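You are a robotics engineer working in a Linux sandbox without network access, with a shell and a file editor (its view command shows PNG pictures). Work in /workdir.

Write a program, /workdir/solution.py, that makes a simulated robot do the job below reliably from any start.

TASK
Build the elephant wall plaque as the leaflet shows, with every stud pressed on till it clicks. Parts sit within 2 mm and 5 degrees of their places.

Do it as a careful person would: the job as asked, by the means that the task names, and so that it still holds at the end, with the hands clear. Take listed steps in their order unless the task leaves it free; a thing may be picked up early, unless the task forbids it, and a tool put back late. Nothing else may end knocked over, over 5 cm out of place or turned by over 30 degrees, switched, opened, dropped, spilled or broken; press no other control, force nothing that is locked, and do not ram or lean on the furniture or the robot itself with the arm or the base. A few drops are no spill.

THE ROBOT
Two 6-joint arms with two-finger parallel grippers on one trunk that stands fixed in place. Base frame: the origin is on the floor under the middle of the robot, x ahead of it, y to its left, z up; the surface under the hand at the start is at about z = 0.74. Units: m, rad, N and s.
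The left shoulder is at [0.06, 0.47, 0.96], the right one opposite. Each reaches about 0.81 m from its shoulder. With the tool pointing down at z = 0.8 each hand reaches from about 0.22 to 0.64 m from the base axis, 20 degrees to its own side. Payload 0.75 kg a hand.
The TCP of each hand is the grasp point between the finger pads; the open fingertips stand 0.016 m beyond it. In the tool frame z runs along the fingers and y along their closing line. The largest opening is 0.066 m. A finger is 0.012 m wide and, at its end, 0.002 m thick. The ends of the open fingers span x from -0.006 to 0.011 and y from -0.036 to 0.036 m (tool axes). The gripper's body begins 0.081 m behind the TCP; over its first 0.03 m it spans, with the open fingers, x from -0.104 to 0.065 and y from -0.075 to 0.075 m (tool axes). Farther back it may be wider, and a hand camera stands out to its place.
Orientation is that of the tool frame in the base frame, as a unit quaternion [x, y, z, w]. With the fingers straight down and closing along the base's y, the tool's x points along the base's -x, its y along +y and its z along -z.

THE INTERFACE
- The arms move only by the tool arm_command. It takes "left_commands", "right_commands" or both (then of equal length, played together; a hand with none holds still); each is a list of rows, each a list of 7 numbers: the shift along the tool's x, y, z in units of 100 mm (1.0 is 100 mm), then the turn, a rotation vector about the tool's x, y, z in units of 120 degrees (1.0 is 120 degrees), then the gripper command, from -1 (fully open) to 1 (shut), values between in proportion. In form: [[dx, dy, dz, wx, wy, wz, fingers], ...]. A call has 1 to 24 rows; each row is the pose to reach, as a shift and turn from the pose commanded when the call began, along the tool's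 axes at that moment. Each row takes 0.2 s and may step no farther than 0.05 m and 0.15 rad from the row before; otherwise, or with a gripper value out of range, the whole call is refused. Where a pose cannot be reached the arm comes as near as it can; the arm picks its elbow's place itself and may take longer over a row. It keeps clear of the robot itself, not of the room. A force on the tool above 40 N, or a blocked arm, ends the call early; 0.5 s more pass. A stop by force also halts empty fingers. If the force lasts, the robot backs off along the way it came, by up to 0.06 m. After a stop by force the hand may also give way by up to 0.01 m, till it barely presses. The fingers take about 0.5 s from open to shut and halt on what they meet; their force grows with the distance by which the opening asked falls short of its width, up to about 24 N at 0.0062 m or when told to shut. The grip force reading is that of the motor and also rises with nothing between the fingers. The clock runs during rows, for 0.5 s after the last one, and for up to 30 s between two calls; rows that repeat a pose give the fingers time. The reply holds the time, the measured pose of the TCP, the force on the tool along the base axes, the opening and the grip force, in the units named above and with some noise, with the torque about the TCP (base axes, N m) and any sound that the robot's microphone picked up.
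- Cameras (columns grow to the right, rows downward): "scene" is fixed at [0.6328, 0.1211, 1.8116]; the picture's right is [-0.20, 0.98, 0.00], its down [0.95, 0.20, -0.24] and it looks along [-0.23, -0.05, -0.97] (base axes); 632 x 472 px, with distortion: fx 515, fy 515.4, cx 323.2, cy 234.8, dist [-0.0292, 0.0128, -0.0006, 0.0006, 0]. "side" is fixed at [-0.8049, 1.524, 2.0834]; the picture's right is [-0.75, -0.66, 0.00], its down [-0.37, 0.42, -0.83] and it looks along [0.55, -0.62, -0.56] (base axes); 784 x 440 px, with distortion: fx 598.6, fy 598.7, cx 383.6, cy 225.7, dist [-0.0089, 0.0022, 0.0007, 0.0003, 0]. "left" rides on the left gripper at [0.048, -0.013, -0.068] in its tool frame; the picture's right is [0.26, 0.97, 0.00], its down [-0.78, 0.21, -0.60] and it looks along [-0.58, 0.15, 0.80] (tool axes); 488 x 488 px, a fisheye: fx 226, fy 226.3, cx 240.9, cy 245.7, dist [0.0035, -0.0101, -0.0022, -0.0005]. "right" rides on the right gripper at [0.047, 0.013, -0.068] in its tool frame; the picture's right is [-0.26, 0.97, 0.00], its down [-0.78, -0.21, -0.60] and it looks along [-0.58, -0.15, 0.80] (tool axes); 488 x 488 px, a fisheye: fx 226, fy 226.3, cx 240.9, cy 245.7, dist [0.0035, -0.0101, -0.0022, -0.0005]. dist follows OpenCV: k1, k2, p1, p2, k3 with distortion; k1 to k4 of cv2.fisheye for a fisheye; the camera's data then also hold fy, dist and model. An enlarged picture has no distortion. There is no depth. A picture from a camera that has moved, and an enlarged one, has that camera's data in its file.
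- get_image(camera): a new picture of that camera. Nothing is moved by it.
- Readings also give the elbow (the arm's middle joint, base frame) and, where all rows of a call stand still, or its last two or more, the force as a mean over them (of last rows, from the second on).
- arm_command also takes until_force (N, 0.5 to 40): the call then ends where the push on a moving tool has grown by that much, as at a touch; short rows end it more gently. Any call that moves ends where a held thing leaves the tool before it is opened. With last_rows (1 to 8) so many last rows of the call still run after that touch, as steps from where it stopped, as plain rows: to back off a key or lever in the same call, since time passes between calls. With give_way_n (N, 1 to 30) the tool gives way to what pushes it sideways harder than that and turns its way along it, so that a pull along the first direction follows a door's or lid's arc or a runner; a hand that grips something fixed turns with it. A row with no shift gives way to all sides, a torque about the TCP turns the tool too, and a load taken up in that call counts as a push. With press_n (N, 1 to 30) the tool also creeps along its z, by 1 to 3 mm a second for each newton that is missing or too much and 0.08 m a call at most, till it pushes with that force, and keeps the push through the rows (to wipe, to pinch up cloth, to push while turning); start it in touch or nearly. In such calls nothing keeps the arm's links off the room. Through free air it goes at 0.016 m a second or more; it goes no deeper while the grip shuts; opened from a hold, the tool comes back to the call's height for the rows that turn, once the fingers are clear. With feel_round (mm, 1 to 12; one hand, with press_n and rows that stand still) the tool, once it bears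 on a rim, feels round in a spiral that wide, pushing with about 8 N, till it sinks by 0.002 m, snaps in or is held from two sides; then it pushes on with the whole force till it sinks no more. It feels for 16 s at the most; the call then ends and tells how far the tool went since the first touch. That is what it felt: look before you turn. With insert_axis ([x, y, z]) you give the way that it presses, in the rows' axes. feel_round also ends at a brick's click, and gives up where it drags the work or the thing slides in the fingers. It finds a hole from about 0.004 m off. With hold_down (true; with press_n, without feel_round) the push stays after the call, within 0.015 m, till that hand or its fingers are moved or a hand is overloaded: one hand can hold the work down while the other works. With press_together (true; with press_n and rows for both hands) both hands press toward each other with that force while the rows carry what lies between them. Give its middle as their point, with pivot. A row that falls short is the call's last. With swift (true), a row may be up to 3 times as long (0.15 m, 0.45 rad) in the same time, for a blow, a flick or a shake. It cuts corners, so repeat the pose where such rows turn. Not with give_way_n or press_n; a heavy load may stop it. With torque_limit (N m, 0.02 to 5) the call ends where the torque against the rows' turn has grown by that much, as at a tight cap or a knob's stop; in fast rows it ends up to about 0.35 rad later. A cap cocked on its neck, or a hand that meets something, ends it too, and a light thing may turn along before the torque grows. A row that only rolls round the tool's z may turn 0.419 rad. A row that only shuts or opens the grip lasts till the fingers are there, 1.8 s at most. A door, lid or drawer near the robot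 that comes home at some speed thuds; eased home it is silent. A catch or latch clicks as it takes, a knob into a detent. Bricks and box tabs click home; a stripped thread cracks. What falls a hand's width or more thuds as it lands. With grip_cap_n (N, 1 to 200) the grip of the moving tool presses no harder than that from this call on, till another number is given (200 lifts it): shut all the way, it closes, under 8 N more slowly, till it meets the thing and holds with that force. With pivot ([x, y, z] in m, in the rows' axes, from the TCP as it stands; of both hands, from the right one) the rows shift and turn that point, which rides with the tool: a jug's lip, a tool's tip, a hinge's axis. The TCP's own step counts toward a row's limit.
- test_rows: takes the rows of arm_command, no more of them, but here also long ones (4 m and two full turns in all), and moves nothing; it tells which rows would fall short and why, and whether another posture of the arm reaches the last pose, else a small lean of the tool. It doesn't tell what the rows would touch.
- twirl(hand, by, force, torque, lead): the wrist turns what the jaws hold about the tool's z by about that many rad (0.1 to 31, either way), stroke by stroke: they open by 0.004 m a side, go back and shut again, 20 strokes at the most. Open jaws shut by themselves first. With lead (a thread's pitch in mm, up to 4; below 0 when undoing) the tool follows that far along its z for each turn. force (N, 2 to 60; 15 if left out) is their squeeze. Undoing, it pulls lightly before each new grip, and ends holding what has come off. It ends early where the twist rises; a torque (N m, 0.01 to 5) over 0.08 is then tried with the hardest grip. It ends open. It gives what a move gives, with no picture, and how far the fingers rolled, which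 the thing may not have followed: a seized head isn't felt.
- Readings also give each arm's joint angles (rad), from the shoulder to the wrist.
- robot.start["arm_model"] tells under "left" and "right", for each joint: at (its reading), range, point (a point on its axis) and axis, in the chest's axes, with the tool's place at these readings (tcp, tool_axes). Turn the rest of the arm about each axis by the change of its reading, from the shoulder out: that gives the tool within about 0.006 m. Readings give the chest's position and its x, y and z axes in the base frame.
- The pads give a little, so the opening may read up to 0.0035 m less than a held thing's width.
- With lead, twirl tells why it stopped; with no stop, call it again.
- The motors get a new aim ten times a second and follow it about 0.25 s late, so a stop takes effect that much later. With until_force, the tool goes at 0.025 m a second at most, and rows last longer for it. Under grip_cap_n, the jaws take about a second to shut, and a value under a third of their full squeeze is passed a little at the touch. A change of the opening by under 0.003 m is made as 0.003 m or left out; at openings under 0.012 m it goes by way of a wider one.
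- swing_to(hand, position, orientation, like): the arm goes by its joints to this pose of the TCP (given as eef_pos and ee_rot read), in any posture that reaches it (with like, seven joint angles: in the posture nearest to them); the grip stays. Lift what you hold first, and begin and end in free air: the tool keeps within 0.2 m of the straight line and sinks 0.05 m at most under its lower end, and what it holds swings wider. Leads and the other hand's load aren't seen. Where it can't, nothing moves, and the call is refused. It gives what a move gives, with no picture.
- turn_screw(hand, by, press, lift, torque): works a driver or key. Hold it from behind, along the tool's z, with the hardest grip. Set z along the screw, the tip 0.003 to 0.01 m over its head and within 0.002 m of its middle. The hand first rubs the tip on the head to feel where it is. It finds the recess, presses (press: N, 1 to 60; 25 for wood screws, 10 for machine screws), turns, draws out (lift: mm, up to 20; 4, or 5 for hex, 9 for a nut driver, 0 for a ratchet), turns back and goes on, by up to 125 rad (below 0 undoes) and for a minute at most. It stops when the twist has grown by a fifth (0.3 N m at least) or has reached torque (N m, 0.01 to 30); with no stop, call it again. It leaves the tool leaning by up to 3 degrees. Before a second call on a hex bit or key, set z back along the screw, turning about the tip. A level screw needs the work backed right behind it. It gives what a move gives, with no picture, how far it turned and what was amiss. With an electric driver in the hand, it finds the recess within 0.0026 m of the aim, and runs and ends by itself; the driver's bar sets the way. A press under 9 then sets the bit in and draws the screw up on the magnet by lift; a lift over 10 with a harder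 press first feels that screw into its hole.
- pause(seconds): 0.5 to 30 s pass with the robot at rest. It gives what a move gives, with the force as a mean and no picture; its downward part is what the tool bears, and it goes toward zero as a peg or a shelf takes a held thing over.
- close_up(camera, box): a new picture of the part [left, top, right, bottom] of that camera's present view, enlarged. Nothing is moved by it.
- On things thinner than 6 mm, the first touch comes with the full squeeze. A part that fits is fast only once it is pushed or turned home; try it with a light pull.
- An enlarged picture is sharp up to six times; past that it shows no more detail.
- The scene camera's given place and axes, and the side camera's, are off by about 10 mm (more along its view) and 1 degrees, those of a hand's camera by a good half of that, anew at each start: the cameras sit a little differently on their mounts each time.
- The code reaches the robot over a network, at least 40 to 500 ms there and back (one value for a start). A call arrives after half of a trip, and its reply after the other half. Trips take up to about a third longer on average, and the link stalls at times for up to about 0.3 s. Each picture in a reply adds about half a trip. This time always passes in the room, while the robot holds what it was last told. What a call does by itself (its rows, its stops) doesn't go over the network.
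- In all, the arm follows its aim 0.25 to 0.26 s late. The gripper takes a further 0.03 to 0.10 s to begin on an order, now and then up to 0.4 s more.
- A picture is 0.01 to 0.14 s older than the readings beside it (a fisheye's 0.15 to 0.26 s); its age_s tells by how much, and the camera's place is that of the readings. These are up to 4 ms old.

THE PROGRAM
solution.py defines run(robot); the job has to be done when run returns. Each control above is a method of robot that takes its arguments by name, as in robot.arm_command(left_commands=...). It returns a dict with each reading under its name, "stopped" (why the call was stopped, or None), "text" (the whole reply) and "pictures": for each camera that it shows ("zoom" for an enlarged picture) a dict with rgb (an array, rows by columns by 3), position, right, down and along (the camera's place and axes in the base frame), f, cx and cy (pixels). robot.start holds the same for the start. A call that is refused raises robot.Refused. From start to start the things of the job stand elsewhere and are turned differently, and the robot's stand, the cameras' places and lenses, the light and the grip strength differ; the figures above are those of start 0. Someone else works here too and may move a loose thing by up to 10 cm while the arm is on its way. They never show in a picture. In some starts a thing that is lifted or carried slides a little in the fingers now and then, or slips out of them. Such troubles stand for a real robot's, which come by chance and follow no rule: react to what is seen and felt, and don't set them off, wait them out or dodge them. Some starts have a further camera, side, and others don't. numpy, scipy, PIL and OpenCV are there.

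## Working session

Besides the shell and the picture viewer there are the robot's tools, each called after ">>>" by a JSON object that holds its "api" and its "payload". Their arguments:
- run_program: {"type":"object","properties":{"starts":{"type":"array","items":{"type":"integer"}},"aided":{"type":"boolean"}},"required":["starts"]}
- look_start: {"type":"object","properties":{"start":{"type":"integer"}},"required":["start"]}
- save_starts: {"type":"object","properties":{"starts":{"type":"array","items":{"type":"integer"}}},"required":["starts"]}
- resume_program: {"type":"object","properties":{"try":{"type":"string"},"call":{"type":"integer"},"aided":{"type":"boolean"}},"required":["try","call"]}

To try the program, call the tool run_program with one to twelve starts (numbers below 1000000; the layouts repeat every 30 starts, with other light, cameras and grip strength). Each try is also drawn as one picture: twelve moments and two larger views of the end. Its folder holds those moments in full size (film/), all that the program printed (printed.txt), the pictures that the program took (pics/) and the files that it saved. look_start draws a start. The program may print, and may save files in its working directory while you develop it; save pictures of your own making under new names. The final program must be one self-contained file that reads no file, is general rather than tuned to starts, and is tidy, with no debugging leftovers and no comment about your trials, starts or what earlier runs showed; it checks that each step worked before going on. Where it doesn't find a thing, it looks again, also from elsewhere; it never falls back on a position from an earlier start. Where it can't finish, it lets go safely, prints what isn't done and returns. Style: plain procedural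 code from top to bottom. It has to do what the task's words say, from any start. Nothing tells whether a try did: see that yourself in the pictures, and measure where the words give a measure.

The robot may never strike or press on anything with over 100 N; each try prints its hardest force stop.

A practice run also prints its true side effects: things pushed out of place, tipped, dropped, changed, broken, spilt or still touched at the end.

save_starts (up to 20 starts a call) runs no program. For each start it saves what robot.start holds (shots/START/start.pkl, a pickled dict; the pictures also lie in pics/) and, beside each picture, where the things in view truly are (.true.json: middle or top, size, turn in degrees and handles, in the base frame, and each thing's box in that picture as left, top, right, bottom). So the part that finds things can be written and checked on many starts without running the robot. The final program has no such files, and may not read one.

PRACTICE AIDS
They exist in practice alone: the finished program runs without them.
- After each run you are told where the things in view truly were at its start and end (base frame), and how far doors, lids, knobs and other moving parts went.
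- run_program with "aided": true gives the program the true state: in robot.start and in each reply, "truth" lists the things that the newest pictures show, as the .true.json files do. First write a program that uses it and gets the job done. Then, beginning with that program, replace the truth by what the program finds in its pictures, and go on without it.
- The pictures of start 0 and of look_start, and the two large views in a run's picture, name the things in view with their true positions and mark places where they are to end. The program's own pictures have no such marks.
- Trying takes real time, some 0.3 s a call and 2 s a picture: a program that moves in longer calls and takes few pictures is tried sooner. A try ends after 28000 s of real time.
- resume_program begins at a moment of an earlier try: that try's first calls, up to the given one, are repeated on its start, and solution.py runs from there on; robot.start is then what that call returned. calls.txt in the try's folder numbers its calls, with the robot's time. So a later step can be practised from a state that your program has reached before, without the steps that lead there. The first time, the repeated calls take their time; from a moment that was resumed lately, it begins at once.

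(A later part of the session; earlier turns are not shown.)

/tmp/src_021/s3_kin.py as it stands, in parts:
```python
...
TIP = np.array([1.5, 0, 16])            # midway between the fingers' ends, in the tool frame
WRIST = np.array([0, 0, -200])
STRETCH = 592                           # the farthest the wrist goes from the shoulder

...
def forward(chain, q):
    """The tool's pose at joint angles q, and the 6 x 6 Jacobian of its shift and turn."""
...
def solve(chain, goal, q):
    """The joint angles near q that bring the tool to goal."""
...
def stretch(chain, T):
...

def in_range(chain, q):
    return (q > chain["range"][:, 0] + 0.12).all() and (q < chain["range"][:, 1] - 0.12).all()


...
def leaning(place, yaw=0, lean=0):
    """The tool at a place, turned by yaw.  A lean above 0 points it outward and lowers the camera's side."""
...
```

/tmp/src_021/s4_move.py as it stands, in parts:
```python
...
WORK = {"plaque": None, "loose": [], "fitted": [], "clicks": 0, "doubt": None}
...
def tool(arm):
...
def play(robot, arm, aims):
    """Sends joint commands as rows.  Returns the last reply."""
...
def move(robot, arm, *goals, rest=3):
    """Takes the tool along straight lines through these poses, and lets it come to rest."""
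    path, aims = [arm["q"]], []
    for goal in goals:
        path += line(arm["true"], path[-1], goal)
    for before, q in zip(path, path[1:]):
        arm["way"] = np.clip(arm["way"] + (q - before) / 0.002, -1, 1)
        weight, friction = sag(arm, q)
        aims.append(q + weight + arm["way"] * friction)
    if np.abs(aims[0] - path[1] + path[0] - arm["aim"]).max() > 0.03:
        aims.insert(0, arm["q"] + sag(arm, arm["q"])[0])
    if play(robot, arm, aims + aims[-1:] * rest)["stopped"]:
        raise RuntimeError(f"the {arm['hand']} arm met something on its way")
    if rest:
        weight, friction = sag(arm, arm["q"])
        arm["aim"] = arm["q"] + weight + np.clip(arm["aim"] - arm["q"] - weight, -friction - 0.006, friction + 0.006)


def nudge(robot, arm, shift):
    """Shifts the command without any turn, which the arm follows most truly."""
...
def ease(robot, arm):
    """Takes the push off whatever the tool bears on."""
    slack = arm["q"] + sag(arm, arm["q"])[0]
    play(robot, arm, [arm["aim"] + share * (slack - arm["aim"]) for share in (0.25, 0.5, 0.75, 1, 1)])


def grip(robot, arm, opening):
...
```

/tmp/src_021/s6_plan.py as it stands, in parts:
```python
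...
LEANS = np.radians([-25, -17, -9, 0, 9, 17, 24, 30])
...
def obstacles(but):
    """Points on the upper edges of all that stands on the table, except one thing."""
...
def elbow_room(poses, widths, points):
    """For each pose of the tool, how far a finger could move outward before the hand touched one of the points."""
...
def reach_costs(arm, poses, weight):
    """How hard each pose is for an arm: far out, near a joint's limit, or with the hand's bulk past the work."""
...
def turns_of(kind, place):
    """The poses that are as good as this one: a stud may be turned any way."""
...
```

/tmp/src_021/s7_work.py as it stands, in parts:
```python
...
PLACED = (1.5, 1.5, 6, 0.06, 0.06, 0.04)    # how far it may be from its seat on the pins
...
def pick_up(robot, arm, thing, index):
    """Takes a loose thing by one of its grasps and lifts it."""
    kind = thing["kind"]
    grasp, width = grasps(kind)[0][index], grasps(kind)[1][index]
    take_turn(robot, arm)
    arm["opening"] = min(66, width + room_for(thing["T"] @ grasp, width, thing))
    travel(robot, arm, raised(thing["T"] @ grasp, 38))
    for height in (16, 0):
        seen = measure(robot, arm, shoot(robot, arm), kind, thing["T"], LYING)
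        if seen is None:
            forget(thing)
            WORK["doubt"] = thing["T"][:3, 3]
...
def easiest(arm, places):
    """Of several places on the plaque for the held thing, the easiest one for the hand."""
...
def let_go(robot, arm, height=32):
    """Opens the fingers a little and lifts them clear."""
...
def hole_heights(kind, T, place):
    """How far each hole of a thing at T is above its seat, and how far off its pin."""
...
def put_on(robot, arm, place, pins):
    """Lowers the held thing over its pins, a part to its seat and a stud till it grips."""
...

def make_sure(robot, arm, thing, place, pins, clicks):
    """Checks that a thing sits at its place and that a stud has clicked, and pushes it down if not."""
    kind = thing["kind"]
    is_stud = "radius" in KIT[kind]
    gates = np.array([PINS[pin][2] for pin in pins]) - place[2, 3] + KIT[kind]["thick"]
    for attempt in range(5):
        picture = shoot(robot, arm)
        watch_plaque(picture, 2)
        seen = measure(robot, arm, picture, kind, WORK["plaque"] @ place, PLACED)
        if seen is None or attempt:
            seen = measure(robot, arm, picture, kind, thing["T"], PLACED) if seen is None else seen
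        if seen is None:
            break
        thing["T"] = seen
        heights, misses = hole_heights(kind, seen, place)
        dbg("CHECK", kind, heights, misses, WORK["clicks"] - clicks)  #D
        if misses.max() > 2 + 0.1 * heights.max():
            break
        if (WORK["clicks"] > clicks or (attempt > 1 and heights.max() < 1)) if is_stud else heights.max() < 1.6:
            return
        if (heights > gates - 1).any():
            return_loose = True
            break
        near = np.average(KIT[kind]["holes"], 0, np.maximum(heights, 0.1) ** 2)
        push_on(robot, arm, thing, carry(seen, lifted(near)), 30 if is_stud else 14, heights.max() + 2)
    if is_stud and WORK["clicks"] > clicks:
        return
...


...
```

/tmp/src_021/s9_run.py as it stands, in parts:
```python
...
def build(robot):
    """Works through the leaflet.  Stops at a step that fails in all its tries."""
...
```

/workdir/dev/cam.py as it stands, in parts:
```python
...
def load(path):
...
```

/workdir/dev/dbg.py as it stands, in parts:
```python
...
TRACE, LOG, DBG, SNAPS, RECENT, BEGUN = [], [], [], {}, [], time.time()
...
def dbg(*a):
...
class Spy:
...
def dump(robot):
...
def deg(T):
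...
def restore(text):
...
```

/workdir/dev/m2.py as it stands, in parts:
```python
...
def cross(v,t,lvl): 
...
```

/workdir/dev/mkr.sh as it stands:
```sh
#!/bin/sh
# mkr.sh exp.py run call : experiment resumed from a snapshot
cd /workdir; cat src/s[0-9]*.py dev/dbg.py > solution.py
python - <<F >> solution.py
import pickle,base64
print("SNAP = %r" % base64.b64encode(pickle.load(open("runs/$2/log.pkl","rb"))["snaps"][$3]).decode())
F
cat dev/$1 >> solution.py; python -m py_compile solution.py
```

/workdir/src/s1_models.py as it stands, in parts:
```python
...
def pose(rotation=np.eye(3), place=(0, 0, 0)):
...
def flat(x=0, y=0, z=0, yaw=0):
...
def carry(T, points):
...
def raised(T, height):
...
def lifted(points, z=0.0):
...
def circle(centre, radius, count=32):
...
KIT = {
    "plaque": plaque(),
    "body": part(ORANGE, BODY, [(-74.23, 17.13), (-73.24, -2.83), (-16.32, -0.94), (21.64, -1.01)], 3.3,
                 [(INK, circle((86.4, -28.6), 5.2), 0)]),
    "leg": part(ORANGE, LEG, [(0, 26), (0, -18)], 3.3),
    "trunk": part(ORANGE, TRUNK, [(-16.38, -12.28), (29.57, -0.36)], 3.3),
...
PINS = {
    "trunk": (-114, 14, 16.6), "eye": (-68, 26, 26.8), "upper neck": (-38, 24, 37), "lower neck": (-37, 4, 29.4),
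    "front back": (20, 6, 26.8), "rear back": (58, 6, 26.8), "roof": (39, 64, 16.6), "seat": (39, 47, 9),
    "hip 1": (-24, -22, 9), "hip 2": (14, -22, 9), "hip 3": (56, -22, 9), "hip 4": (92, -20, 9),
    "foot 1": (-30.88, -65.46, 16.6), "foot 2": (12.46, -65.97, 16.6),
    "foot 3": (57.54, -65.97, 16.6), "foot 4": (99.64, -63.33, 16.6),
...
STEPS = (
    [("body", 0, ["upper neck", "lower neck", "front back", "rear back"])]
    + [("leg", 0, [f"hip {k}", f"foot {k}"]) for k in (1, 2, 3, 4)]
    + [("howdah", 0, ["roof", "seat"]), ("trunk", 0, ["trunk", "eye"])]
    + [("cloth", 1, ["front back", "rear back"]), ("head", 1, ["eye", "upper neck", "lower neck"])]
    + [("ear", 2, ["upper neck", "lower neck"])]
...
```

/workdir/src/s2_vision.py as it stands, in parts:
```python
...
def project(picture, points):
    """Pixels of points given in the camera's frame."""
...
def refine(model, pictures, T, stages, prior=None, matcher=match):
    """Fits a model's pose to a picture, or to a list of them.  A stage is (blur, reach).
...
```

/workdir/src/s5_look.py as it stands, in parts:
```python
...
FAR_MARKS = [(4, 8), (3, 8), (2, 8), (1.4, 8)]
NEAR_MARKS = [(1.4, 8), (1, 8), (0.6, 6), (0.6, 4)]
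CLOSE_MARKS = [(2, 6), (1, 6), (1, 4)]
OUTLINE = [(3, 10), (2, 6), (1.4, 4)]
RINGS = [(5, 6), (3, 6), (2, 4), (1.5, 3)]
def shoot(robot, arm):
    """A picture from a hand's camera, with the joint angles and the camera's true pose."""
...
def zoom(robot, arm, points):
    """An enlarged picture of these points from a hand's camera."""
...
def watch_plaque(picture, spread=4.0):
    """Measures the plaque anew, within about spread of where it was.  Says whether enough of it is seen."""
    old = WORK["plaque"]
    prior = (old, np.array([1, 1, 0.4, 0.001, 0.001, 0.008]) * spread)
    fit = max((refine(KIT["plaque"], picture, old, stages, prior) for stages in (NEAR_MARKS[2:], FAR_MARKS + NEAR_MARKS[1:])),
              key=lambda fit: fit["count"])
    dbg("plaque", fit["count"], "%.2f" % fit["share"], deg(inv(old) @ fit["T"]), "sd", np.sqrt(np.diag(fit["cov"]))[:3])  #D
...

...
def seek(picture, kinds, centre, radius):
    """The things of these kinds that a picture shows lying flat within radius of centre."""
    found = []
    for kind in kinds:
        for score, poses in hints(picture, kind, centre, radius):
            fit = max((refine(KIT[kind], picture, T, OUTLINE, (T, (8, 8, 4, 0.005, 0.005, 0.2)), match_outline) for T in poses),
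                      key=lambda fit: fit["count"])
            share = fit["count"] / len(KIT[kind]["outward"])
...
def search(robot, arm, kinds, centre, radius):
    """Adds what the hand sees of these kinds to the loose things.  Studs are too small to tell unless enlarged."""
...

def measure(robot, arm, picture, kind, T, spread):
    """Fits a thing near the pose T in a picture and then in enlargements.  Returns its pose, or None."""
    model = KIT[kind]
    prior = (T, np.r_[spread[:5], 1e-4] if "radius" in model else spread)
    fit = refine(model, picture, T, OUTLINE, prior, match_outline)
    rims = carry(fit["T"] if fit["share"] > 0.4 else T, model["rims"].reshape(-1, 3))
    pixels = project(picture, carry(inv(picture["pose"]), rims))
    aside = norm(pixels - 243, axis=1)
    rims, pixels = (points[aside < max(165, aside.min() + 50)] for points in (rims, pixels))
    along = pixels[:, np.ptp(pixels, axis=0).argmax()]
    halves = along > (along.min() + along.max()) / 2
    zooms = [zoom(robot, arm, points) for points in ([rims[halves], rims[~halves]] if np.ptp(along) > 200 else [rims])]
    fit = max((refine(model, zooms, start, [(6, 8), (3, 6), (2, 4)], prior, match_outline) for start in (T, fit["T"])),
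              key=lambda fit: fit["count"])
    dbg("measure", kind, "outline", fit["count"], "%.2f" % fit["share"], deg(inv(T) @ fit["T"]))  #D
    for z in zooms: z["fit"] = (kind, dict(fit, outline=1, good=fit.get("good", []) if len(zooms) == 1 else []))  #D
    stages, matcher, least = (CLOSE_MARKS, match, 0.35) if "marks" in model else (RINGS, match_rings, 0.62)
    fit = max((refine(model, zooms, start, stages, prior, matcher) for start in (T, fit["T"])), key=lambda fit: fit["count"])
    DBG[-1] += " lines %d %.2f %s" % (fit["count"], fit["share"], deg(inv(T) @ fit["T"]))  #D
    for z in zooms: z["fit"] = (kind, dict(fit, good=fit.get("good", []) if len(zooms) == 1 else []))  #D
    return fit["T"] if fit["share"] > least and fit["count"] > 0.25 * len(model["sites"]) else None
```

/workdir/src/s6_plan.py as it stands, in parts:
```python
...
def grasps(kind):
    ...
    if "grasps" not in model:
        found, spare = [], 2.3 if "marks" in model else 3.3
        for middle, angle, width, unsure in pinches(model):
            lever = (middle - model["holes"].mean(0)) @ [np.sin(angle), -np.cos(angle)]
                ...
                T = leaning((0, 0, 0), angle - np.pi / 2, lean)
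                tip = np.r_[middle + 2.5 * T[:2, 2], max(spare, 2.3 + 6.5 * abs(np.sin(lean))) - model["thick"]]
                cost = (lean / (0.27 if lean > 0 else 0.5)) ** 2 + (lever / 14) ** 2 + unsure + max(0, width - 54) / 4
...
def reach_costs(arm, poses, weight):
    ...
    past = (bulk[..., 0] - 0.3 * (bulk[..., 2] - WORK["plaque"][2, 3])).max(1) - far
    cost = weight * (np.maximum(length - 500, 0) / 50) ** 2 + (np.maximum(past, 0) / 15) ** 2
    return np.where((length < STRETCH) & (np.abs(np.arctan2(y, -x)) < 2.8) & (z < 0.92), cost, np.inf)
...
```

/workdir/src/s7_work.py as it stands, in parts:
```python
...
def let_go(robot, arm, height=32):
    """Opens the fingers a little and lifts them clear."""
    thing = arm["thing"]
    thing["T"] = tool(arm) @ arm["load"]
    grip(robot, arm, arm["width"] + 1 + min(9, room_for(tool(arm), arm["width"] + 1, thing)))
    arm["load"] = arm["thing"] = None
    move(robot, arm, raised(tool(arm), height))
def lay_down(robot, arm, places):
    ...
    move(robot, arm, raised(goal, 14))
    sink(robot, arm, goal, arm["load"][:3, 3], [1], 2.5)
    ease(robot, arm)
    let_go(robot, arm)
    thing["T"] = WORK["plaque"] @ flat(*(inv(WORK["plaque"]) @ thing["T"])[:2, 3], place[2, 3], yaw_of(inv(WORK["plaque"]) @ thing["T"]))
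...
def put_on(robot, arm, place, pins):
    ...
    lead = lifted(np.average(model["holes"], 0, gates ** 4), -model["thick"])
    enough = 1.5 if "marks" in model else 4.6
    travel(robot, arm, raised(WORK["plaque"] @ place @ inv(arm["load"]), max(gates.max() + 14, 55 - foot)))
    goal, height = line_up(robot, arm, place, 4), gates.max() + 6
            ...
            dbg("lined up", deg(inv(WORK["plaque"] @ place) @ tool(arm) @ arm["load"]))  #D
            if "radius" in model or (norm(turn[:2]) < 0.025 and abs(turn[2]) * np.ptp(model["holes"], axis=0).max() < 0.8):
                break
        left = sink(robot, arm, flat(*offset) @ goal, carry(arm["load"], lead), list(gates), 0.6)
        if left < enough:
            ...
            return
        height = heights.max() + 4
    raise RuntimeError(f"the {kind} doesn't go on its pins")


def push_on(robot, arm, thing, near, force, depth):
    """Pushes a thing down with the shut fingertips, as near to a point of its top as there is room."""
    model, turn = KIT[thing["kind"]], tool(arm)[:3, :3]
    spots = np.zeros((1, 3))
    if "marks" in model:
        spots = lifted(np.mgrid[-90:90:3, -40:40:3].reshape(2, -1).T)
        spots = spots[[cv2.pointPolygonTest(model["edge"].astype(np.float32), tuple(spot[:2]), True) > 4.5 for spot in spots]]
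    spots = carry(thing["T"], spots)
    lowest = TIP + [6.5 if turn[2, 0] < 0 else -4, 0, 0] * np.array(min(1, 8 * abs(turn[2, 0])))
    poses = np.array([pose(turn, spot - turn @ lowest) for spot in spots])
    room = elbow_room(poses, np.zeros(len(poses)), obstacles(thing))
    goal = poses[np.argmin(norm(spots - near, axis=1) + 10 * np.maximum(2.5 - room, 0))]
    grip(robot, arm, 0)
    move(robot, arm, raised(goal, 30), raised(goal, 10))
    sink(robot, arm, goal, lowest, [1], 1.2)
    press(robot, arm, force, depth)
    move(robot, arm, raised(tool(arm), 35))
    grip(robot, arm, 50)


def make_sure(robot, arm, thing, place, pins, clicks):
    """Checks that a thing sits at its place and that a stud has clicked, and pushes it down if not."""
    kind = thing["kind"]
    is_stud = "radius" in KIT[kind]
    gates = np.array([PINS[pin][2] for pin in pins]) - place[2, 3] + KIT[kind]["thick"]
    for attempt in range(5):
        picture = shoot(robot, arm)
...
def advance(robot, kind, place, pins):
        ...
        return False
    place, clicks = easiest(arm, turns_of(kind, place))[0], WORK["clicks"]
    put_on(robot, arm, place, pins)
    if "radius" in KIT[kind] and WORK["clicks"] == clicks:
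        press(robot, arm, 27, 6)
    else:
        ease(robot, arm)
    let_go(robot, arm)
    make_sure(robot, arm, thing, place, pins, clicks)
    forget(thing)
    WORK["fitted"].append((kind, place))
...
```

```bash
cd /workdir; cat > dev/ed.py <<'E'
def sub(f,a,b):
    f='/workdir/src/'+f; s=open(f).read(); assert s.count(a)==1,(f,a[:60],s.count(a)); open(f,'w').write(s.replace(a,b))
def fun(f,name,new):
    import re
    f='/workdir/src/'+f; s=open(f).read(); m=re.search(r'^def %s\(.*?(?=^\S|\Z)'%name,s.replace('def %s('%name,'def %s('%name),re.S|re.M)
    i=s.index('def %s('%name); m=re.search(r'\n+(?=\S)|\n*\Z',s[i+4:]); j=i+4+m.start()
    open(f,'w').write(s[:i]+new.strip('\n')+s[j:] if new.strip() else s[:i]+s[j:].lstrip('\n'))
E
cd dev; python - <<'E'
from ed import *
fun('s5_look.py','measure','''
def measure(robot, arm, picture, kind, T, spread):
    """Fits a thing near the pose T in a picture and then in enlargements.  Returns its pose, or None."""
    model = KIT[kind]
    prior = (T, np.r_[spread[:5], 1e-4] if "radius" in model else spread)
    fit = refine(model, picture, T, OUTLINE, prior, match_outline)
    rims = carry(fit["T"] if fit["share"] > 0.4 else T, model["rims"].reshape(-1, 3))
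    pixels = project(picture, carry(inv(picture["pose"]), rims))
    aside = norm(pixels - 243, axis=1)
    rims, pixels = (points[aside < max(165, aside.min() + 50)] for points in (rims, pixels))
    along = pixels[:, np.ptp(pixels, axis=0).argmax()]
    halves = along > (along.min() + along.max()) / 2
    zooms = [zoom(robot, arm, points) for points in ([rims[halves], rims[~halves]] if np.ptp(along) > 200 else [rims])]
    fit = most(refine(model, zooms, start, [(6, 8), (3, 6), (2, 4)], prior, match_outline) for start in (T, fit["T"]))
    dbg("measure", kind, "outline", fit["count"], "%.2f" % fit["share"], deg(inv(T) @ fit["T"]))  #D
    if "marks" in model:
        fit = most(refine(model, zooms, start, CLOSE_MARKS, prior) for start in (T, fit["T"]))
    else:
        fit = refine(model, zooms, fit["T"], RINGS, prior, match_rings)
        for spot in np.vstack([circle((0, 0), radius, max(1, 6 * radius)) for radius in range(5)]):
            if fit["share"] < 0.8:
                fit = most([fit, refine(model, zooms, T @ flat(*spot), RINGS, prior, match_rings)])
    DBG[-1] += " lines %d %.2f %s" % (fit["count"], fit["share"], deg(inv(T) @ fit["T"]))  #D
    for z in zooms: z["fit"] = (kind, dict(fit, good=fit.get("good", []) if len(zooms) == 1 else []))  #D
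    sure = fit["share"] > (0.35 if "marks" in model else 0.55) and fit["count"] > 0.25 * len(model["sites"])
    return fit["T"] if sure else None
''')
open('/workdir/src/s2_vision.py','a').write('''

def most(fits):
    return max(fits, key=lambda fit: fit["count"])
''')
sub('s5_look.py','''    fit = max((refine(KIT["plaque"], picture, old, stages, prior) for stages in (NEAR_MARKS[2:], FAR_MARKS + NEAR_MARKS[1:])),
              key=lambda fit: fit["count"])''','''    fit = most(refine(KIT["plaque"], picture, old, stages, prior) for stages in (NEAR_MARKS[2:], FAR_MARKS + NEAR_MARKS[1:]))''')
sub('s5_look.py','''            fit = max((refine(KIT[kind], picture, T, OUTLINE, (T, (8, 8, 4, 0.005, 0.005, 0.2)), match_outline) for T in poses),
                      key=lambda fit: fit["count"])''','''            fit = most(refine(KIT[kind], picture, T, OUTLINE, (T, (8, 8, 4, 0.005, 0.005, 0.2)), match_outline) for T in poses)''')
sub('s3_kin.py','''STRETCH = 592 ''','''STIFFNESS = np.array([43, 265, 227, 10.4, 37, 10.4]) * 1000     # of the joints, in N mm a radian
STRETCH = 592 ''')
fun('s3_kin.py','in_range','')
sub('s4_move.py','''        arm["aim"] = arm["q"] + weight + np.clip(arm["aim"] - arm["q"] - weight, -friction - 0.006, friction + 0.006)''',
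'''        slack = np.clip(arm["aim"] - arm["q"] - weight, -friction - 0.008, friction + 0.008)
        arm["aim"] = arm["q"] + weight + 0.6 * slack + 0.4 * arm["way"] * friction''')
fun('s4_move.py','sink','''
def sink(robot, arm, goal, point, gates, room, force=7):
    """Lowers the tool to goal, or till the push reads force (N).  Returns the height that is left.

    It steers a point that rides with the tool.  A gate is a height at which something could be met;
    there the point has to be in line to within room."""
    waited = 0
    for _ in range(36):
        T, jacobian = forward(arm["true"], arm["q"])
        miss = carry(goal, point) - carry(T, point)
        height, miss = -miss[2], miss * [1, 1, 0]
        TRACE.append("%.1f/%.1f/%.0f" % (height, norm(miss), arm["push"]))  #D
        if height < 0.7 or arm["push"] > force:
            break
        gate = max([gate for gate in gates if gate < height + 1], default=None)
        if gate is None:
            drop = min(height + 0.3, 7 if arm["push"] < 5 else 3)
        elif height > gate + 4:
            drop = min(height - gate - 2.5, 7)
        elif norm(miss) > room and waited < 7:
            drop, waited = 0.4, waited + 1
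        else:
            drop = min(max(height - gate, 0) + 3, height + 0.3)
        if gates and height < max(gates) - 2:
            miss = miss * max(0, 1 - 0.4 / (norm(miss) + 1e-9))
        across = jacobian[:3, 0] / norm(jacobian[:3, 0])
        shift = np.clip(0.45 * miss, -3, 3) - [0, 0, drop]
        if abs(miss @ across) > 0.25:
            way = np.sign(miss @ across)
            shift += (way - arm["way"][0]) * 0.0039 * jacobian[:3, 0]
            arm["way"][0] = way
        if nudge(robot, arm, shift)["stopped"]:
            raise RuntimeError(f"the {arm['hand']} arm was stopped on its way down")
    dbg("sink s%.0f" % stretch(arm["true"], tool(arm)), " ".join(TRACE)); TRACE.clear()  #D
    return height
''')
fun('s4_move.py','press','''
def press(robot, arm, point, force, depth):
    """Pushes a point of the tool down, harder each time, till a click, this force (N) or this depth is reached.

    Each soft joint is commanded just so far beyond its place that the push is upright."""
    clicks, start, slack = WORK["clicks"], tool(arm), arm["aim"] - arm["q"]
    jacobian = forward(arm["true"], arm["q"])[1]
    levers = jacobian[2] + np.cross(jacobian[3:].T, start[:3, :3] @ point)[:, 2]
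    sunk = 0
    for push in np.arange(4, force + 8, 4):
        aim = solve(arm["true"], raised(start, -sunk), arm["q"]) + slack - push * levers / STIFFNESS
        steps = int(np.abs(aim - arm["aim"]).max() / 0.05) + 1
        reply = play(robot, arm, list(np.linspace(arm["aim"], aim, steps + 1)[1:]) + [aim])
        sunk = carry(start, point)[2] - carry(tool(arm), point)[2]
        TRACE.append("%.1f(%.1f,%.1f)%.0fN(%.0f,%.0f)" % (sunk, *(carry(tool(arm), point) - carry(start, point))[:2], arm["push"], *reply[arm["hand"] + "_ft_force"][:2]))  #D
        if reply["stopped"] or WORK["clicks"] > clicks or arm["push"] > force or sunk > depth:
            break
    dbg("press", " ".join(TRACE)); TRACE.clear()  #D
    ease(robot, arm)
''')
sub('s4_move.py','''    play(robot, arm, [arm["aim"] + share * (slack - arm["aim"]) for share in (0.25, 0.5, 0.75, 1, 1)])''',
'''    steps = int(np.abs(slack - arm["aim"]).max() / 0.03) + 1
    play(robot, arm, list(np.linspace(arm["aim"], slack, steps + 1)[1:]) + [slack])''')
sub('s6_plan.py','(np.maximum(length - 500, 0) / 50) ** 2','(np.maximum(length - 490, 0) / 46) ** 2')
sub('s6_plan.py','''        found, spare = [], 2.3 if "marks" in model else 3.3
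''','''        found = []
''')
sub('s6_plan.py','max(spare, 2.3 + 6.5 * abs(np.sin(lean)))','2.3 + 6.5 * abs(np.sin(lean))')
fun('s7_work.py','push_on','''
def push_on(robot, arm, thing, near, force, depth):
    """Pushes a thing down with a corner of the shut fingertips, as near to a point of its top as there is room."""
    model, spots = KIT[thing["kind"]], np.zeros((1, 2))
    if "marks" in model:
        spots = np.mgrid[-90:90:4, -40:40:4].reshape(2, -1).T
        spots = spots[[cv2.pointPolygonTest(model["edge"].astype(np.float32), spot.tolist(), True) > 4.5 for spot in spots]]
    spots = carry(thing["T"], lifted(spots[np.argsort(norm(spots - near, axis=1))[:30]]))
    poses, corners, costs = [], [], []
    for yaw in np.radians(np.arange(0, 360, 20)):
        for lean in LEANS[LEANS != 0]:
            turn, corner = leaning((0, 0, 0), yaw, lean)[:3, :3], TIP + [6.5 if lean > 0 else -4, 0, 0]
            poses += [pose(turn, spot - turn @ corner) for spot in spots]
            corners += [corner] * len(spots)
            costs += list(0.2 * np.arange(len(spots)) + (lean / 0.3) ** 2 - turn[:, 1] @ tool(arm)[:3, 1])
    poses = np.array(poses)
    costs = costs + reach_costs(arm, poses, 0.6) + 3 * np.maximum(3 - elbow_room(poses, np.zeros(len(poses)), obstacles(thing)), 0)
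    goal, corner = poses[costs.argmin()], corners[costs.argmin()]
    dbg("push on %.1f lean %.0f" % (costs.min(), np.degrees(np.arcsin(goal[2, 0]))))  #D
    arm["opening"] = 0
    move(robot, arm, raised(goal, 36), raised(goal, 10))
    sink(robot, arm, raised(goal, -1.5), corner, [2.5], 1, 4.5)
    press(robot, arm, corner, force, depth)
    move(robot, arm, raised(tool(arm), 35), rest=0)
    grip(robot, arm, 50)
''')
fun('s7_work.py','make_sure','''
def make_sure(robot, arm, thing, place, pins):
    """Looks whether a thing is on its pins, and pushes a part down to its seat and a stud till it clicks."""
    kind, clicks = thing["kind"], WORK["clicks"]
    is_stud = "radius" in KIT[kind]
    gates = np.array([PINS[pin][2] for pin in pins]) - place[2, 3] + KIT[kind]["thick"]
    for _ in range(5):
        picture = shoot(robot, arm)
        watch_plaque(picture, 2)
        seen = measure(robot, arm, picture, kind, WORK["plaque"] @ place, PLACED)
        seen = measure(robot, arm, picture, kind, thing["T"], PLACED) if seen is None else seen
        if seen is None:
            break
        thing["T"] = seen
        heights, misses = hole_heights(kind, seen, place)
        dbg("CHECK", kind, heights, misses)  #D
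        if misses.max() > 2 + 0.1 * heights.max() or (heights > gates - 1).any():
            break
        if heights.max() < (-0.3 if is_stud else 1.3):
            return
        near = np.average(KIT[kind]["holes"], 0, np.maximum(heights, 0.1) ** 2)
        push_on(robot, arm, thing, near, 29 if is_stud else 14, heights.max() + 5)
        if is_stud and WORK["clicks"] > clicks:
            return
    WORK["doubt"] = thing["T"][:3, 3]
    raise RuntimeError(f"the {kind} doesn't sit at its place")
''')
sub('s7_work.py','''    place, clicks = easiest(arm, turns_of(kind, place))[0], WORK["clicks"]
    put_on(robot, arm, place, pins)
    if "radius" in KIT[kind] and WORK["clicks"] == clicks:
        press(robot, arm, 27, 6)
    else:
        ease(robot, arm)
    let_go(robot, arm)
    make_sure(robot, arm, thing, place, pins, clicks)
''','''    place = easiest(arm, turns_of(kind, place))[0]
    put_on(robot, arm, place, pins)
    let_go(robot, arm)
    make_sure(robot, arm, thing, place, pins)
''')
sub('s7_work.py','''    thing = arm["thing"]
    thing["T"] = tool(arm) @ arm["load"]
''','''    thing = arm["thing"]
    ease(robot, arm)
    thing["T"] = tool(arm) @ arm["load"]
''')
sub('s7_work.py','''[1], 2.5)
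    ease(robot, arm)
''','''[1], 2.5)
''')
sub('s7_work.py','''    enough = 1.5 if "marks" in model else 4.6
''','''    enough, seat = (1.5, 0) if "marks" in model else (2, 1.2)
''')
sub('s7_work.py','''        left = sink(robot, arm, flat(*offset) @ goal, carry(arm["load"], lead), list(gates), 0.6)''','''        left = sink(robot, arm, flat(*offset, seat) @ goal, carry(arm["load"], lead), list(gates - seat), 0.6, 9)''')
sub('s7_work.py','''        height = heights.max() + 4
''','''        height = min(heights.max(), gates.max()) + 5
''')
sub('s7_work.py','''            if "radius" in model or (norm(turn[:2]) < 0.025 and abs(turn[2]) * np.ptp(model["holes"], axis=0).max() < 0.8):''','''            if norm(turn[:2]) < 0.025 + 0.02 * ("radius" in model) and abs(turn[2]) * np.ptp(model["holes"], axis=0).max() < 0.8:''')
E
grep -n "Lowers the held\|def put_on" ../src/s7_work.py; python - <<'E'
import pickle
for r in ('021_start0','021_start2','021_start13'): print(r,list(pickle.load(open('/workdir/runs/'+r+'/log.pkl','rb'))['snaps']))
E
```

```text
183:def put_on(robot, arm, place, pins):
184:    """Lowers the held thing over its pins, a part to its seat and a stud till it grips."""
021_start0 [76, 166, 237, 322, 416, 459, 525, 562, 601, 639, 668, 743, 1008, 1185]
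021_start2 [72, 117, 190, 249, 285, 322, 359, 393, 437, 475, 518, 671, 852, 919, 977, 1039, 1145, 1382, 1430, 1489]
021_start13 [127, 166, 226, 346, 421, 456, 519, 552, 587, 642, 672, 757, 845, 1162, 2044, 2109]
```

```bash
cd /workdir/dev; python - <<'E'
from ed import *
sub('s7_work.py','def make_sure(robot, arm, thing, place, pins):','def make_sure(robot, arm, thing, place, pins, clicks):')
sub('s7_work.py','''    kind, clicks = thing["kind"], WORK["clicks"]
    is_stud''','''    kind = thing["kind"]
    is_stud''')
sub('s7_work.py','''    for _ in range(5):
        picture = shoot(robot, arm)
        watch_plaque(picture, 2)
        seen = measure(robot, arm, picture, kind, WORK''','''    for attempt in range(5):
        if is_stud and WORK["clicks"] > clicks:
            return
        picture = shoot(robot, arm)
        watch_plaque(picture, 2)
        seen = measure(robot, arm, picture, kind, WORK''')
sub('s7_work.py','''        if heights.max() < (-0.3 if is_stud else 1.3):''','''        if (attempt > 0 and heights.max() < 0.65) if is_stud else heights.max() < 1.3:''')
sub('s7_work.py','''        if is_stud and WORK["clicks"] > clicks:
            return
    WORK["doubt"]''','''    if is_stud and WORK["clicks"] > clicks:
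        return
    WORK["doubt"]''')
sub('s7_work.py','''    place = easiest(arm, turns_of(kind, place))[0]
''','''    place, clicks = easiest(arm, turns_of(kind, place))[0], WORK["clicks"]
''')
sub('s7_work.py','make_sure(robot, arm, thing, place, pins)\n','make_sure(robot, arm, thing, place, pins, clicks)\n')
E
cat > rest.py <<'E'
def run(robot):
    robot = Spy(robot)
    try:
        restore(SNAP)
        del STEPS[int(LAST):]
        build(robot)
    except BaseException as e:
        import traceback; print(traceback.format_exc()[-600:])
    finally:
        dump(robot)
E
sed -i 's/int(LAST)/20/' rest.py; sh mkr.sh rest.py 021_start0 668; tail -3 ../runs/021_start0/calls.txt; sed -n '668,670p' ../runs/021_start0/calls.txt; head -3 ../runs/021_start0/calls.txt
```

```text
1398 2529.5 s get_image
1399 2530.2 s close_up
1400 2535.7 s arm_command
668 1137.5 s close_up
669 1144.6 s arm_command
670 1147.1 s arm_command
1 4.9 s arm_command
2 7.8 s arm_command
3 12.2 s arm_command
```

>>> {"api": "resume_program", "payload": {"try": "021_start0", "call": 668, "aided": true}}

```text
start 0: the program ran to its end; ended at 2239 s after 670 calls; force stops 0; side effects: none; picture: runs/022_start0/film.png
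truly, at the start (base frame, m): elephant plaque middle [0.438, 0.108, 0.765], turned -89.0 degrees; elephant body middle [0.272, 0.463, 0.75], turned -84.0 degrees; elephant trunk middle [0.366, 0.534, 0.75], turned -84.0 degrees; red howdah middle [0.482, -0.125, 0.75], turned -9.0 degrees; elephant head middle [0.378, 0.411, 0.75], turned -84.0 degrees; saddle cloth middle [0.604, 0.491, 0.745], turned -138.0 degrees; elephant ear middle [0.482, 0.421, 0.75], turned -84.0 degrees; elephant leg middle [0.305, -0.146, 0.75], turned -81.0 degrees; elephant leg middle [0.315, -0.201, 0.75], turned -81.0 degrees; elephant leg middle [0.324, -0.256, 0.75], turned -81.0 degrees; elephant leg middle [0.333, -0.311, 0.75], turned -81.0 degrees; mirror stud middle [0.427, -0.127, 0.75], turned -81.0 degrees; mirror stud middle [0.435, -0.17, 0.75], turned -81.0 degrees; mirror stud middle [0.469, -0.204, 0.75], turned -9.0 degrees; mirror stud middle [0.449, -0.257, 0.75], turned -81.0 degrees; mirror stud middle [0.456, -0.298, 0.75], turned -81.0 degrees
truly, at the end (base frame, m): elephant plaque middle [0.438, 0.107, 0.765], turned -89.0 degrees; elephant body middle [0.445, 0.069, 0.758], turned -89.0 degrees; elephant trunk middle [0.463, 0.206, 0.758], turned -89.0 degrees; red howdah middle [0.503, 0.069, 0.758], turned -89.0 degrees; elephant head middle [0.454, 0.162, 0.768], turned -89.0 degrees; saddle cloth middle [0.451, 0.068, 0.768], turned -89.0 degrees; elephant ear middle [0.452, 0.14, 0.778], turned -89.0 degrees; elephant leg middle [0.391, 0.136, 0.758], turned -98.0 degrees; elephant leg middle [0.394, 0.012, 0.758], turned -79.0 degrees; elephant leg middle [0.391, 0.051, 0.758], turned -87.0 degrees; elephant leg middle [0.391, 0.095, 0.758],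 turned -91.0 degrees; mirror stud middle [0.462, 0.146, 0.789], turned -97.0 degrees; mirror stud middle [0.445, 0.049, 0.779], turned -76.0 degrees; mirror stud middle [0.445, 0.087, 0.779], turned 124.0 degrees; mirror stud middle [0.451, 0.222, 0.769], turned -18.0 degrees; mirror stud middle [0.503, 0.069, 0.769], turned 3.0 degrees
Trying again: the mirror stud sits too badly in the fingers.
```

```bash
cd /workdir
grep -v "TIME\|plaque [0-9]\|measure" runs/022_start0/dbg.txt | cut -c1-250; tail -1 runs/022_start0/dbg.txt
```

```text
[0] PLAN yellow stud right 3.6 -9.0 [132.  -88.   10.7   0.    0.    0. ] at [ 0. -4.] 90
[15] sink s384 14.0/0.8/2 13.1/1.1/3 13.1/1.7/2 11.4/1.8/4 11.2/2.5/2 9.9/0.8/1 7.0/1.8/3 0.4/0.8/3
[16] picked yellow stud left 0.4 width 19.4/20.0
[28] sink s508 13.9/0.4/3 7.6/0.8/3 3.4/1.9/2 0.3/2.2/5
[31] PLAN yellow stud left 0.5 -17.0 final at [-5.  0.] -0
[45] sink s515 20.1/4.3/2 15.2/4.6/3 12.6/3.8/2 8.4/1.2/1 7.4/1.4/2 1.3/1.6/4 -0.9/1.0/2
[46] picked yellow stud left -0.9 width 19.4/20.0
[55] lined up [ 0.1 -1.2 11.7 -0.1 -0.3 -0.1]
[62] sink s424 10.5/1.2/3 7.3/1.5/2 6.1/1.3/3 4.9/0.7/3 4.5/0.4/2 3.7/1.3/4 3.3/1.6/7 2.1/2.0/12
[65] STUCK [4.81] [ 2.   0.2  4.7  0.4  9.3 -0.3]
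[68] lined up [-1.1  1.2 11.4  0.3  0.9  0.1]
[77] sink s408 10.2/1.8/-5 9.1/2.2/-2 9.1/1.3/-2 8.3/0.3/0 6.8/1.3/3 6.4/1.3/4 5.1/1.2/3 5.0/0.1/2 3.1/0.5/5 2.9/0.6/9
[80] STUCK [1.94] [ 0.1 -0.7  1.9  0.7  1.3  0.4]
[85] CHECK yellow stud [1.72] [0.24]
[85] push on -0.7 lean 9
[91] sink s444 12.2/0.5/4 5.5/1.1/2 4.6/1.2/3 2.7/1.7/3 1.0/2.6/2 0.4/2.4/4
[94] HEARD snap
[94] press 0.4(0.5,0.4)6N(-6,4) 0.6(0.5,0.6)11N(-7,3) 1.5(0.3,0.9)15N(-4,2)
[97] PLAN yellow stud right 3.0 -25.0 final at [ 0. -7.] 90
[107] sink s377 15.4/1.2/4 11.4/1.0/3 6.6/0.6/3 -1.1/1.1/4
[108] picked yellow stud left -1.1 width 18.9/20.0
[117] lined up [ 0.6  0.7 13.  -0.6 -0.7 -0.3]
[122] sink s557 11.8/0.9/4 6.4/1.0/3 5.4/1.0/2 5.1/1.0/3 3.7/0.8/2 0.4/0.6/4
[127] CHECK yellow stud [1.77] [0.73]
[127] push on 2.7 lean 25
[131] sink s561 10.3/4.8/2 1.4/1.8/2 1.5/0.8/3 1.3/0.5/5
[134] HEARD snap
[134] press 0.4(0.2,0.3)10N(3,6) 0.6(0.4,-0.2)11N(-4,-5) 1.7(-0.1,-0.8)13N(0,2)
[137] PLAN yellow stud right 1.2 -25.0 final at [ 0. -7.] 90
[146] sink s352 14.4/1.3/3 11.2/1.2/3 5.6/0.8/3 0.6/0.4/3
[147] picked yellow stud left 0.6 width 19.4/20.0
[158] lined up [ 1.2 -0.8 12.7  1.7 -0.3  0. ]
[163] sink s516 11.5/1.4/2 6.7/1.9/3 5.5/2.3/4 4.4/1.6/3 3.3/1.0/2 0.6/0.4/5
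[168] CHECK yellow stud [1.61] [0.36]
[168] push on 1.2 lean 17
[177] sink s552 8.7/2.1/3 2.0/3.3/2 2.2/2.0/3 2.2/1.8/3 1.5/1.6/2 1.4/0.3/3 1.3/1.4/4 1.3/2.2/4 0.8/3.6/6
[180] HEARD snap
[180] press 0.5(-0.2,0.2)9N(4,8) 0.5(-0.6,-0.2)11N(4,6) 1.1(-0.6,-0.9)14N(2,-1)
[183] PLAN yellow stud right 0.7 -17.0 final at [ 0. -5.] 90
[194] sink s416 16.3/0.2/3 11.6/0.6/3 4.6/1.5/3 -0.9/2.2/3
[195] picked yellow stud left -0.9 width 19.4/20.0
[204] lined up [ 2.2  0.4 13.1 -0.4 -0.1 -0. ]
[208] sink s578 11.9/2.2/2 7.7/1.3/3 4.9/0.3/2 3.6/0.4/2 0.4/0.3/4
[213] CHECK yellow stud [1.6] [0.31]
[213] push on 0.9 lean 9
[219] sink s551 12.8/1.1/3 5.0/1.2/2 3.7/1.7/2 1.3/2.6/2 1.3/1.1/4 1.2/0.9/6
[222] HEARD snap
[222] press 0.2(0.6,0.7)8N(-3,-3) 0.5(0.8,0.6)12N(0,2) 1.6(0.5,0.2)15N(-4,-2)
[225] PLAN mirror stud right 3.7 -9.0 [132.  -88.   10.7   0.    0.    0. ] at [ 0. -4.] 90
[234] sink s424 17.1/1.2/3 12.4/1.4/2 6.4/0.7/4 -2.3/0.7/5
[235] picked mirror stud left -2.3 width 15.1/16.1
[245] sink s515 14.8/0.5/3 8.5/0.8/3 2.1/0.6/5 2.1/0.7/7
[248] PLAN mirror stud left 0.6 -17.0 final at [0. 5.] -90
[259] sink s523 16.4/0.9/3 12.3/0.6/2 4.2/2.2/3 1.1/0.9/3 -0.7/1.3/3
[260] picked mirror stud left -0.7 width 14.9/16.1
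[271] lined up [ 0.2 -2.  12.3 -0.3 -0.1 -0. ]
[282] sink s407 11.1/2.0/2 8.4/2.5/2 8.4/2.6/2 8.5/3.1/1 6.7/1.0/-1 6.7/1.3/0 6.3/0.9/-1 6.2/0.6/-0 5.7/0.5/-0 5.8/1.5/3 4.5/1.7/9 3.9/2.2/11
[285] STUCK [4.91] [-1.1 -1.9  4.8  6.5 -1.7  0.1]
[285] TROUBLE the mirror stud sits too badly in the fingers
[294] sink s483 13.7/0.9/3 6.8/0.5/2 3.2/0.4/2 0.1/1.2/4
[299] PLAN mirror stud left 0.0 0.0 final at [ 0. -2.] 90
[309] sink s405 17.6/2.4/3 11.8/1.5/3 6.8/1.0/3 -0.8/0.9/3
[310] picked mirror stud left -0.8 width 14.9/16.1
[320] lined up [ 1.2 -1.1 12.3  0.  -0.2 -0.2]
[326] sink s475 11.1/1.6/3 8.4/2.2/4 7.5/1.4/2 7.3/1.1/2 6.4/0.4/3 3.6/0.7/4 0.0/0.2/2
[331] CHECK mirror stud [1.38] [0.45]
[331] push on -0.7 lean -9
[335] sink s444 14.6/1.6/2 6.7/0.7/4 4.3/0.5/3 1.2/0.3/5
[339] HEARD snap
[339] press 0.2(-0.2,0.1)8N(0,-1) 0.5(-0.1,0.7)12N(4,-1) 0.8(-0.7,1.1)15N(-1,0) 1.4(-0.9,1.3)18N(-5,2)
[342] PLAN mirror stud right 3.7 -9.0 [132.  -88.   10.7   0.    0.    0. ] at [ 0. -4.] 90
[352] sink s479 15.7/0.7/3 12.3/0.7/4 2.9/2.6/3 -0.9/2.5/3
[353] picked mirror stud left -0.9 width 15.3/16.1
[363] sink s509 13.8/1.7/2 7.0/2.0/3 3.7/1.3/4 1.2/1.2/8
[366] PLAN mirror stud left 0.6 -17.0 final at [1. 5.] -105
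[377] sink s526 16.2/1.1/2 11.2/1.1/2 6.7/1.6/2 4.4/3.7/2 -0.0/3.8/3
[378] picked mirror stud left -0.0 width 14.9/16.1
[387] lined up [ 2.2 -0.2 13.7 -0.3 -0.7 -0.1]
[392] sink s507 12.5/2.3/3 9.5/4.8/3 4.7/1.4/1 3.7/0.6/1 3.4/0.7/6 -0.3/0.3/4
[397] CHECK mirror stud [1.1] [0.34]
[397] push on -0.4 lean 9
[400] sink s511 13.0/0.5/1 5.4/0.6/3 1.2/0.3/6
[403] HEARD snap
[403] press 0.4(0.1,-0.0)11N(2,-2) 0.5(0.4,0.4)14N(0,-1) 1.4(-0.0,0.3)18N(0,-2)
[406] PLAN mirror stud right 4.3 -9.0 [132.  -88.   10.7   0.    0.    0. ] at [ 0. -4.] 90
[416] sink s417 14.6/1.6/3 12.9/0.5/3 6.5/0.6/4 -1.0/0.3/4
[417] picked mirror stud left -1.0 width 15.1/16.1
[429] sink s503 14.3/2.9/3 11.3/6.0/3 5.9/3.5/3 2.5/1.7/4 0.9/1.1/3 0.1/1.0/6
[432] PLAN mirror stud left 1.1 -25.0 final at [2. 7.] -105
[442] sink s503 17.4/0.3/3 9.9/0.7/3 7.1/0.5/3 -0.9/0.1/3
[443] picked mirror stud left -0.9 width 15.3/16.1
[454] lined up [-0.8 -1.4 12.  -0.2  0.   0. ]
[459] sink s511 10.8/1.7/2 8.5/1.9/4 6.9/0.8/2 6.2/0.2/1 3.6/0.1/2 0.6/0.3/4
[464] CHECK mirror stud [1.27] [0.57]
[464] push on 1.1 lean 17
[468] sink s545 11.4/1.2/4 5.4/1.0/2 1.2/0.8/4 1.0/0.7/5
[472] HEARD snap
[472] press 0.1(-0.1,0.3)10N(-8,6) 1.0(-0.9,-0.3)12N(-5,4) 1.2(-0.8,-0.2)17N(4,-4) 1.6(-0.8,0.0)20N(3,-3)
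[475] PLAN mirror stud right 3.7 -9.0 [132.  -88.   10.7   0.    0.    0. ] at [ 0. -4.] 90
[491] sink s464 14.9/2.3/2 13.6/1.9/3 12.5/3.2/4 12.1/3.5/1 10.2/1.6/1 9.3/0.8/1 8.9/1.5/2 7.0/0.7/3 -0.1/0.6/3
[492] picked mirror stud left -0.1 width 15.5/16.1
[504] sink s508 14.9/1.1/3 8.1/1.3/3 5.3/2.5/2 3.3/1.0/2 0.8/2.0/4 0.4/2.0/4
[507] PLAN mirror stud left 0.6 -17.0 final at [3. 5.] -120
[521] sink s521 17.9/2.4/3 11.9/1.8/4 11.2/2.0/3 8.9/2.3/2 8.6/2.3/2 8.4/2.2/3 6.9/2.1/2 -0.6/3.0/2
[522] picked mirror stud left -0.6 width 14.9/16.1
[532] lined up [-1.5 -0.6 12.5  0.2  0.3 -0.3]
[538] sink s514 11.3/1.6/1 9.3/2.3/2 9.3/3.4/2 7.0/1.8/2 3.9/0.8/1 3.3/0.4/2 0.6/0.3/4
[543] CHECK mirror stud [1.17] [0.16]
[543] push on -0.1 lean 9
[547] sink s526 11.0/1.3/2 6.3/0.6/3 1.4/0.5/3 1.2/0.5/6
[550] HEARD snap
[550] press 0.2(-0.1,0.2)9N(-3,4) 1.0(-0.5,-0.2)12N(-2,1) 1.5(-1.4,-0.2)17N(-0,-0)
[553] PLAN mirror stud right 3.5 -25.0 final at [ 0. -7.] 90
[564] sink s426 17.5/2.1/3 12.1/1.4/4 6.3/1.1/4 0.7/1.4/4
[565] picked mirror stud left 0.7 width 15.3/16.1
[574] lined up [ 2.8  1.2 11.7 -0.1 -0.5 -0.2]
[577] sink s572 10.5/3.2/3 3.5/1.0/0 2.9/0.8/2 0.3/0.9/4
[582] CHECK mirror stud [1.49] [0.94]
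[582] push on 3.0 lean 25
[587] sink s570 9.8/3.2/2 3.4/3.1/2 3.6/0.5/2 1.5/0.6/4 1.3/0.8/5
[590] HEARD snap
[590] press 0.7(1.5,0.7)9N(3,6) 0.9(1.5,0.6)13N(-7,-6) 1.7(0.7,0.5)15N(5,8)
[593] PLAN black stud right 3.8 -9.0 [132.  -88.   10.7   0.    0.    0. ] at [-4.  0.] -0
[605] sink s443 13.8/1.8/2 11.6/1.5/2 11.4/1.3/3 6.0/0.9/5 -1.0/0.7/4
[606] picked black stud left -1.0 width 12.2/13.0
[618] sink s508 15.5/1.7/3 7.7/1.2/3 2.5/1.2/3 0.3/1.0/3
[621] PLAN black stud left 0.6 -17.0 final at [ 5. -1.] 165
[633] sink s523 17.2/1.6/2 14.4/4.1/4 12.0/3.5/3 9.7/0.9/2 7.8/0.4/4 0.7/0.3/3
[634] picked black stud left 0.7 width 12.1/13.0
[643] lined up [-1.9  1.5 10.1 -0.3 -0.1 -0.3]
[651] sink s485 8.9/2.4/3 5.5/2.4/3 5.4/2.3/3 5.5/2.5/4 5.4/2.4/4 5.4/2.2/4 3.5/0.9/3 0.9/0.5/3 -0.4/0.6/3
[656] CHECK black stud [1.56] [0.27]
[656] push on -0.7 lean 9
[664] sink s497 12.4/2.4/2 3.3/2.6/2 2.3/2.4/2 1.8/2.4/1 0.7/1.3/2 0.9/0.9/3 0.9/0.9/4 0.9/2.0/5
[667] HEARD snap
[667] press 0.2(0.2,0.2)8N(-6,3) 0.4(0.5,0.4)12N(-0,-2) 1.7(0.7,0.3)16N(-3,-2)
[670] TIME 1370 cpu 25 mem 222
```

View /workdir/runs/022_start0/film.png

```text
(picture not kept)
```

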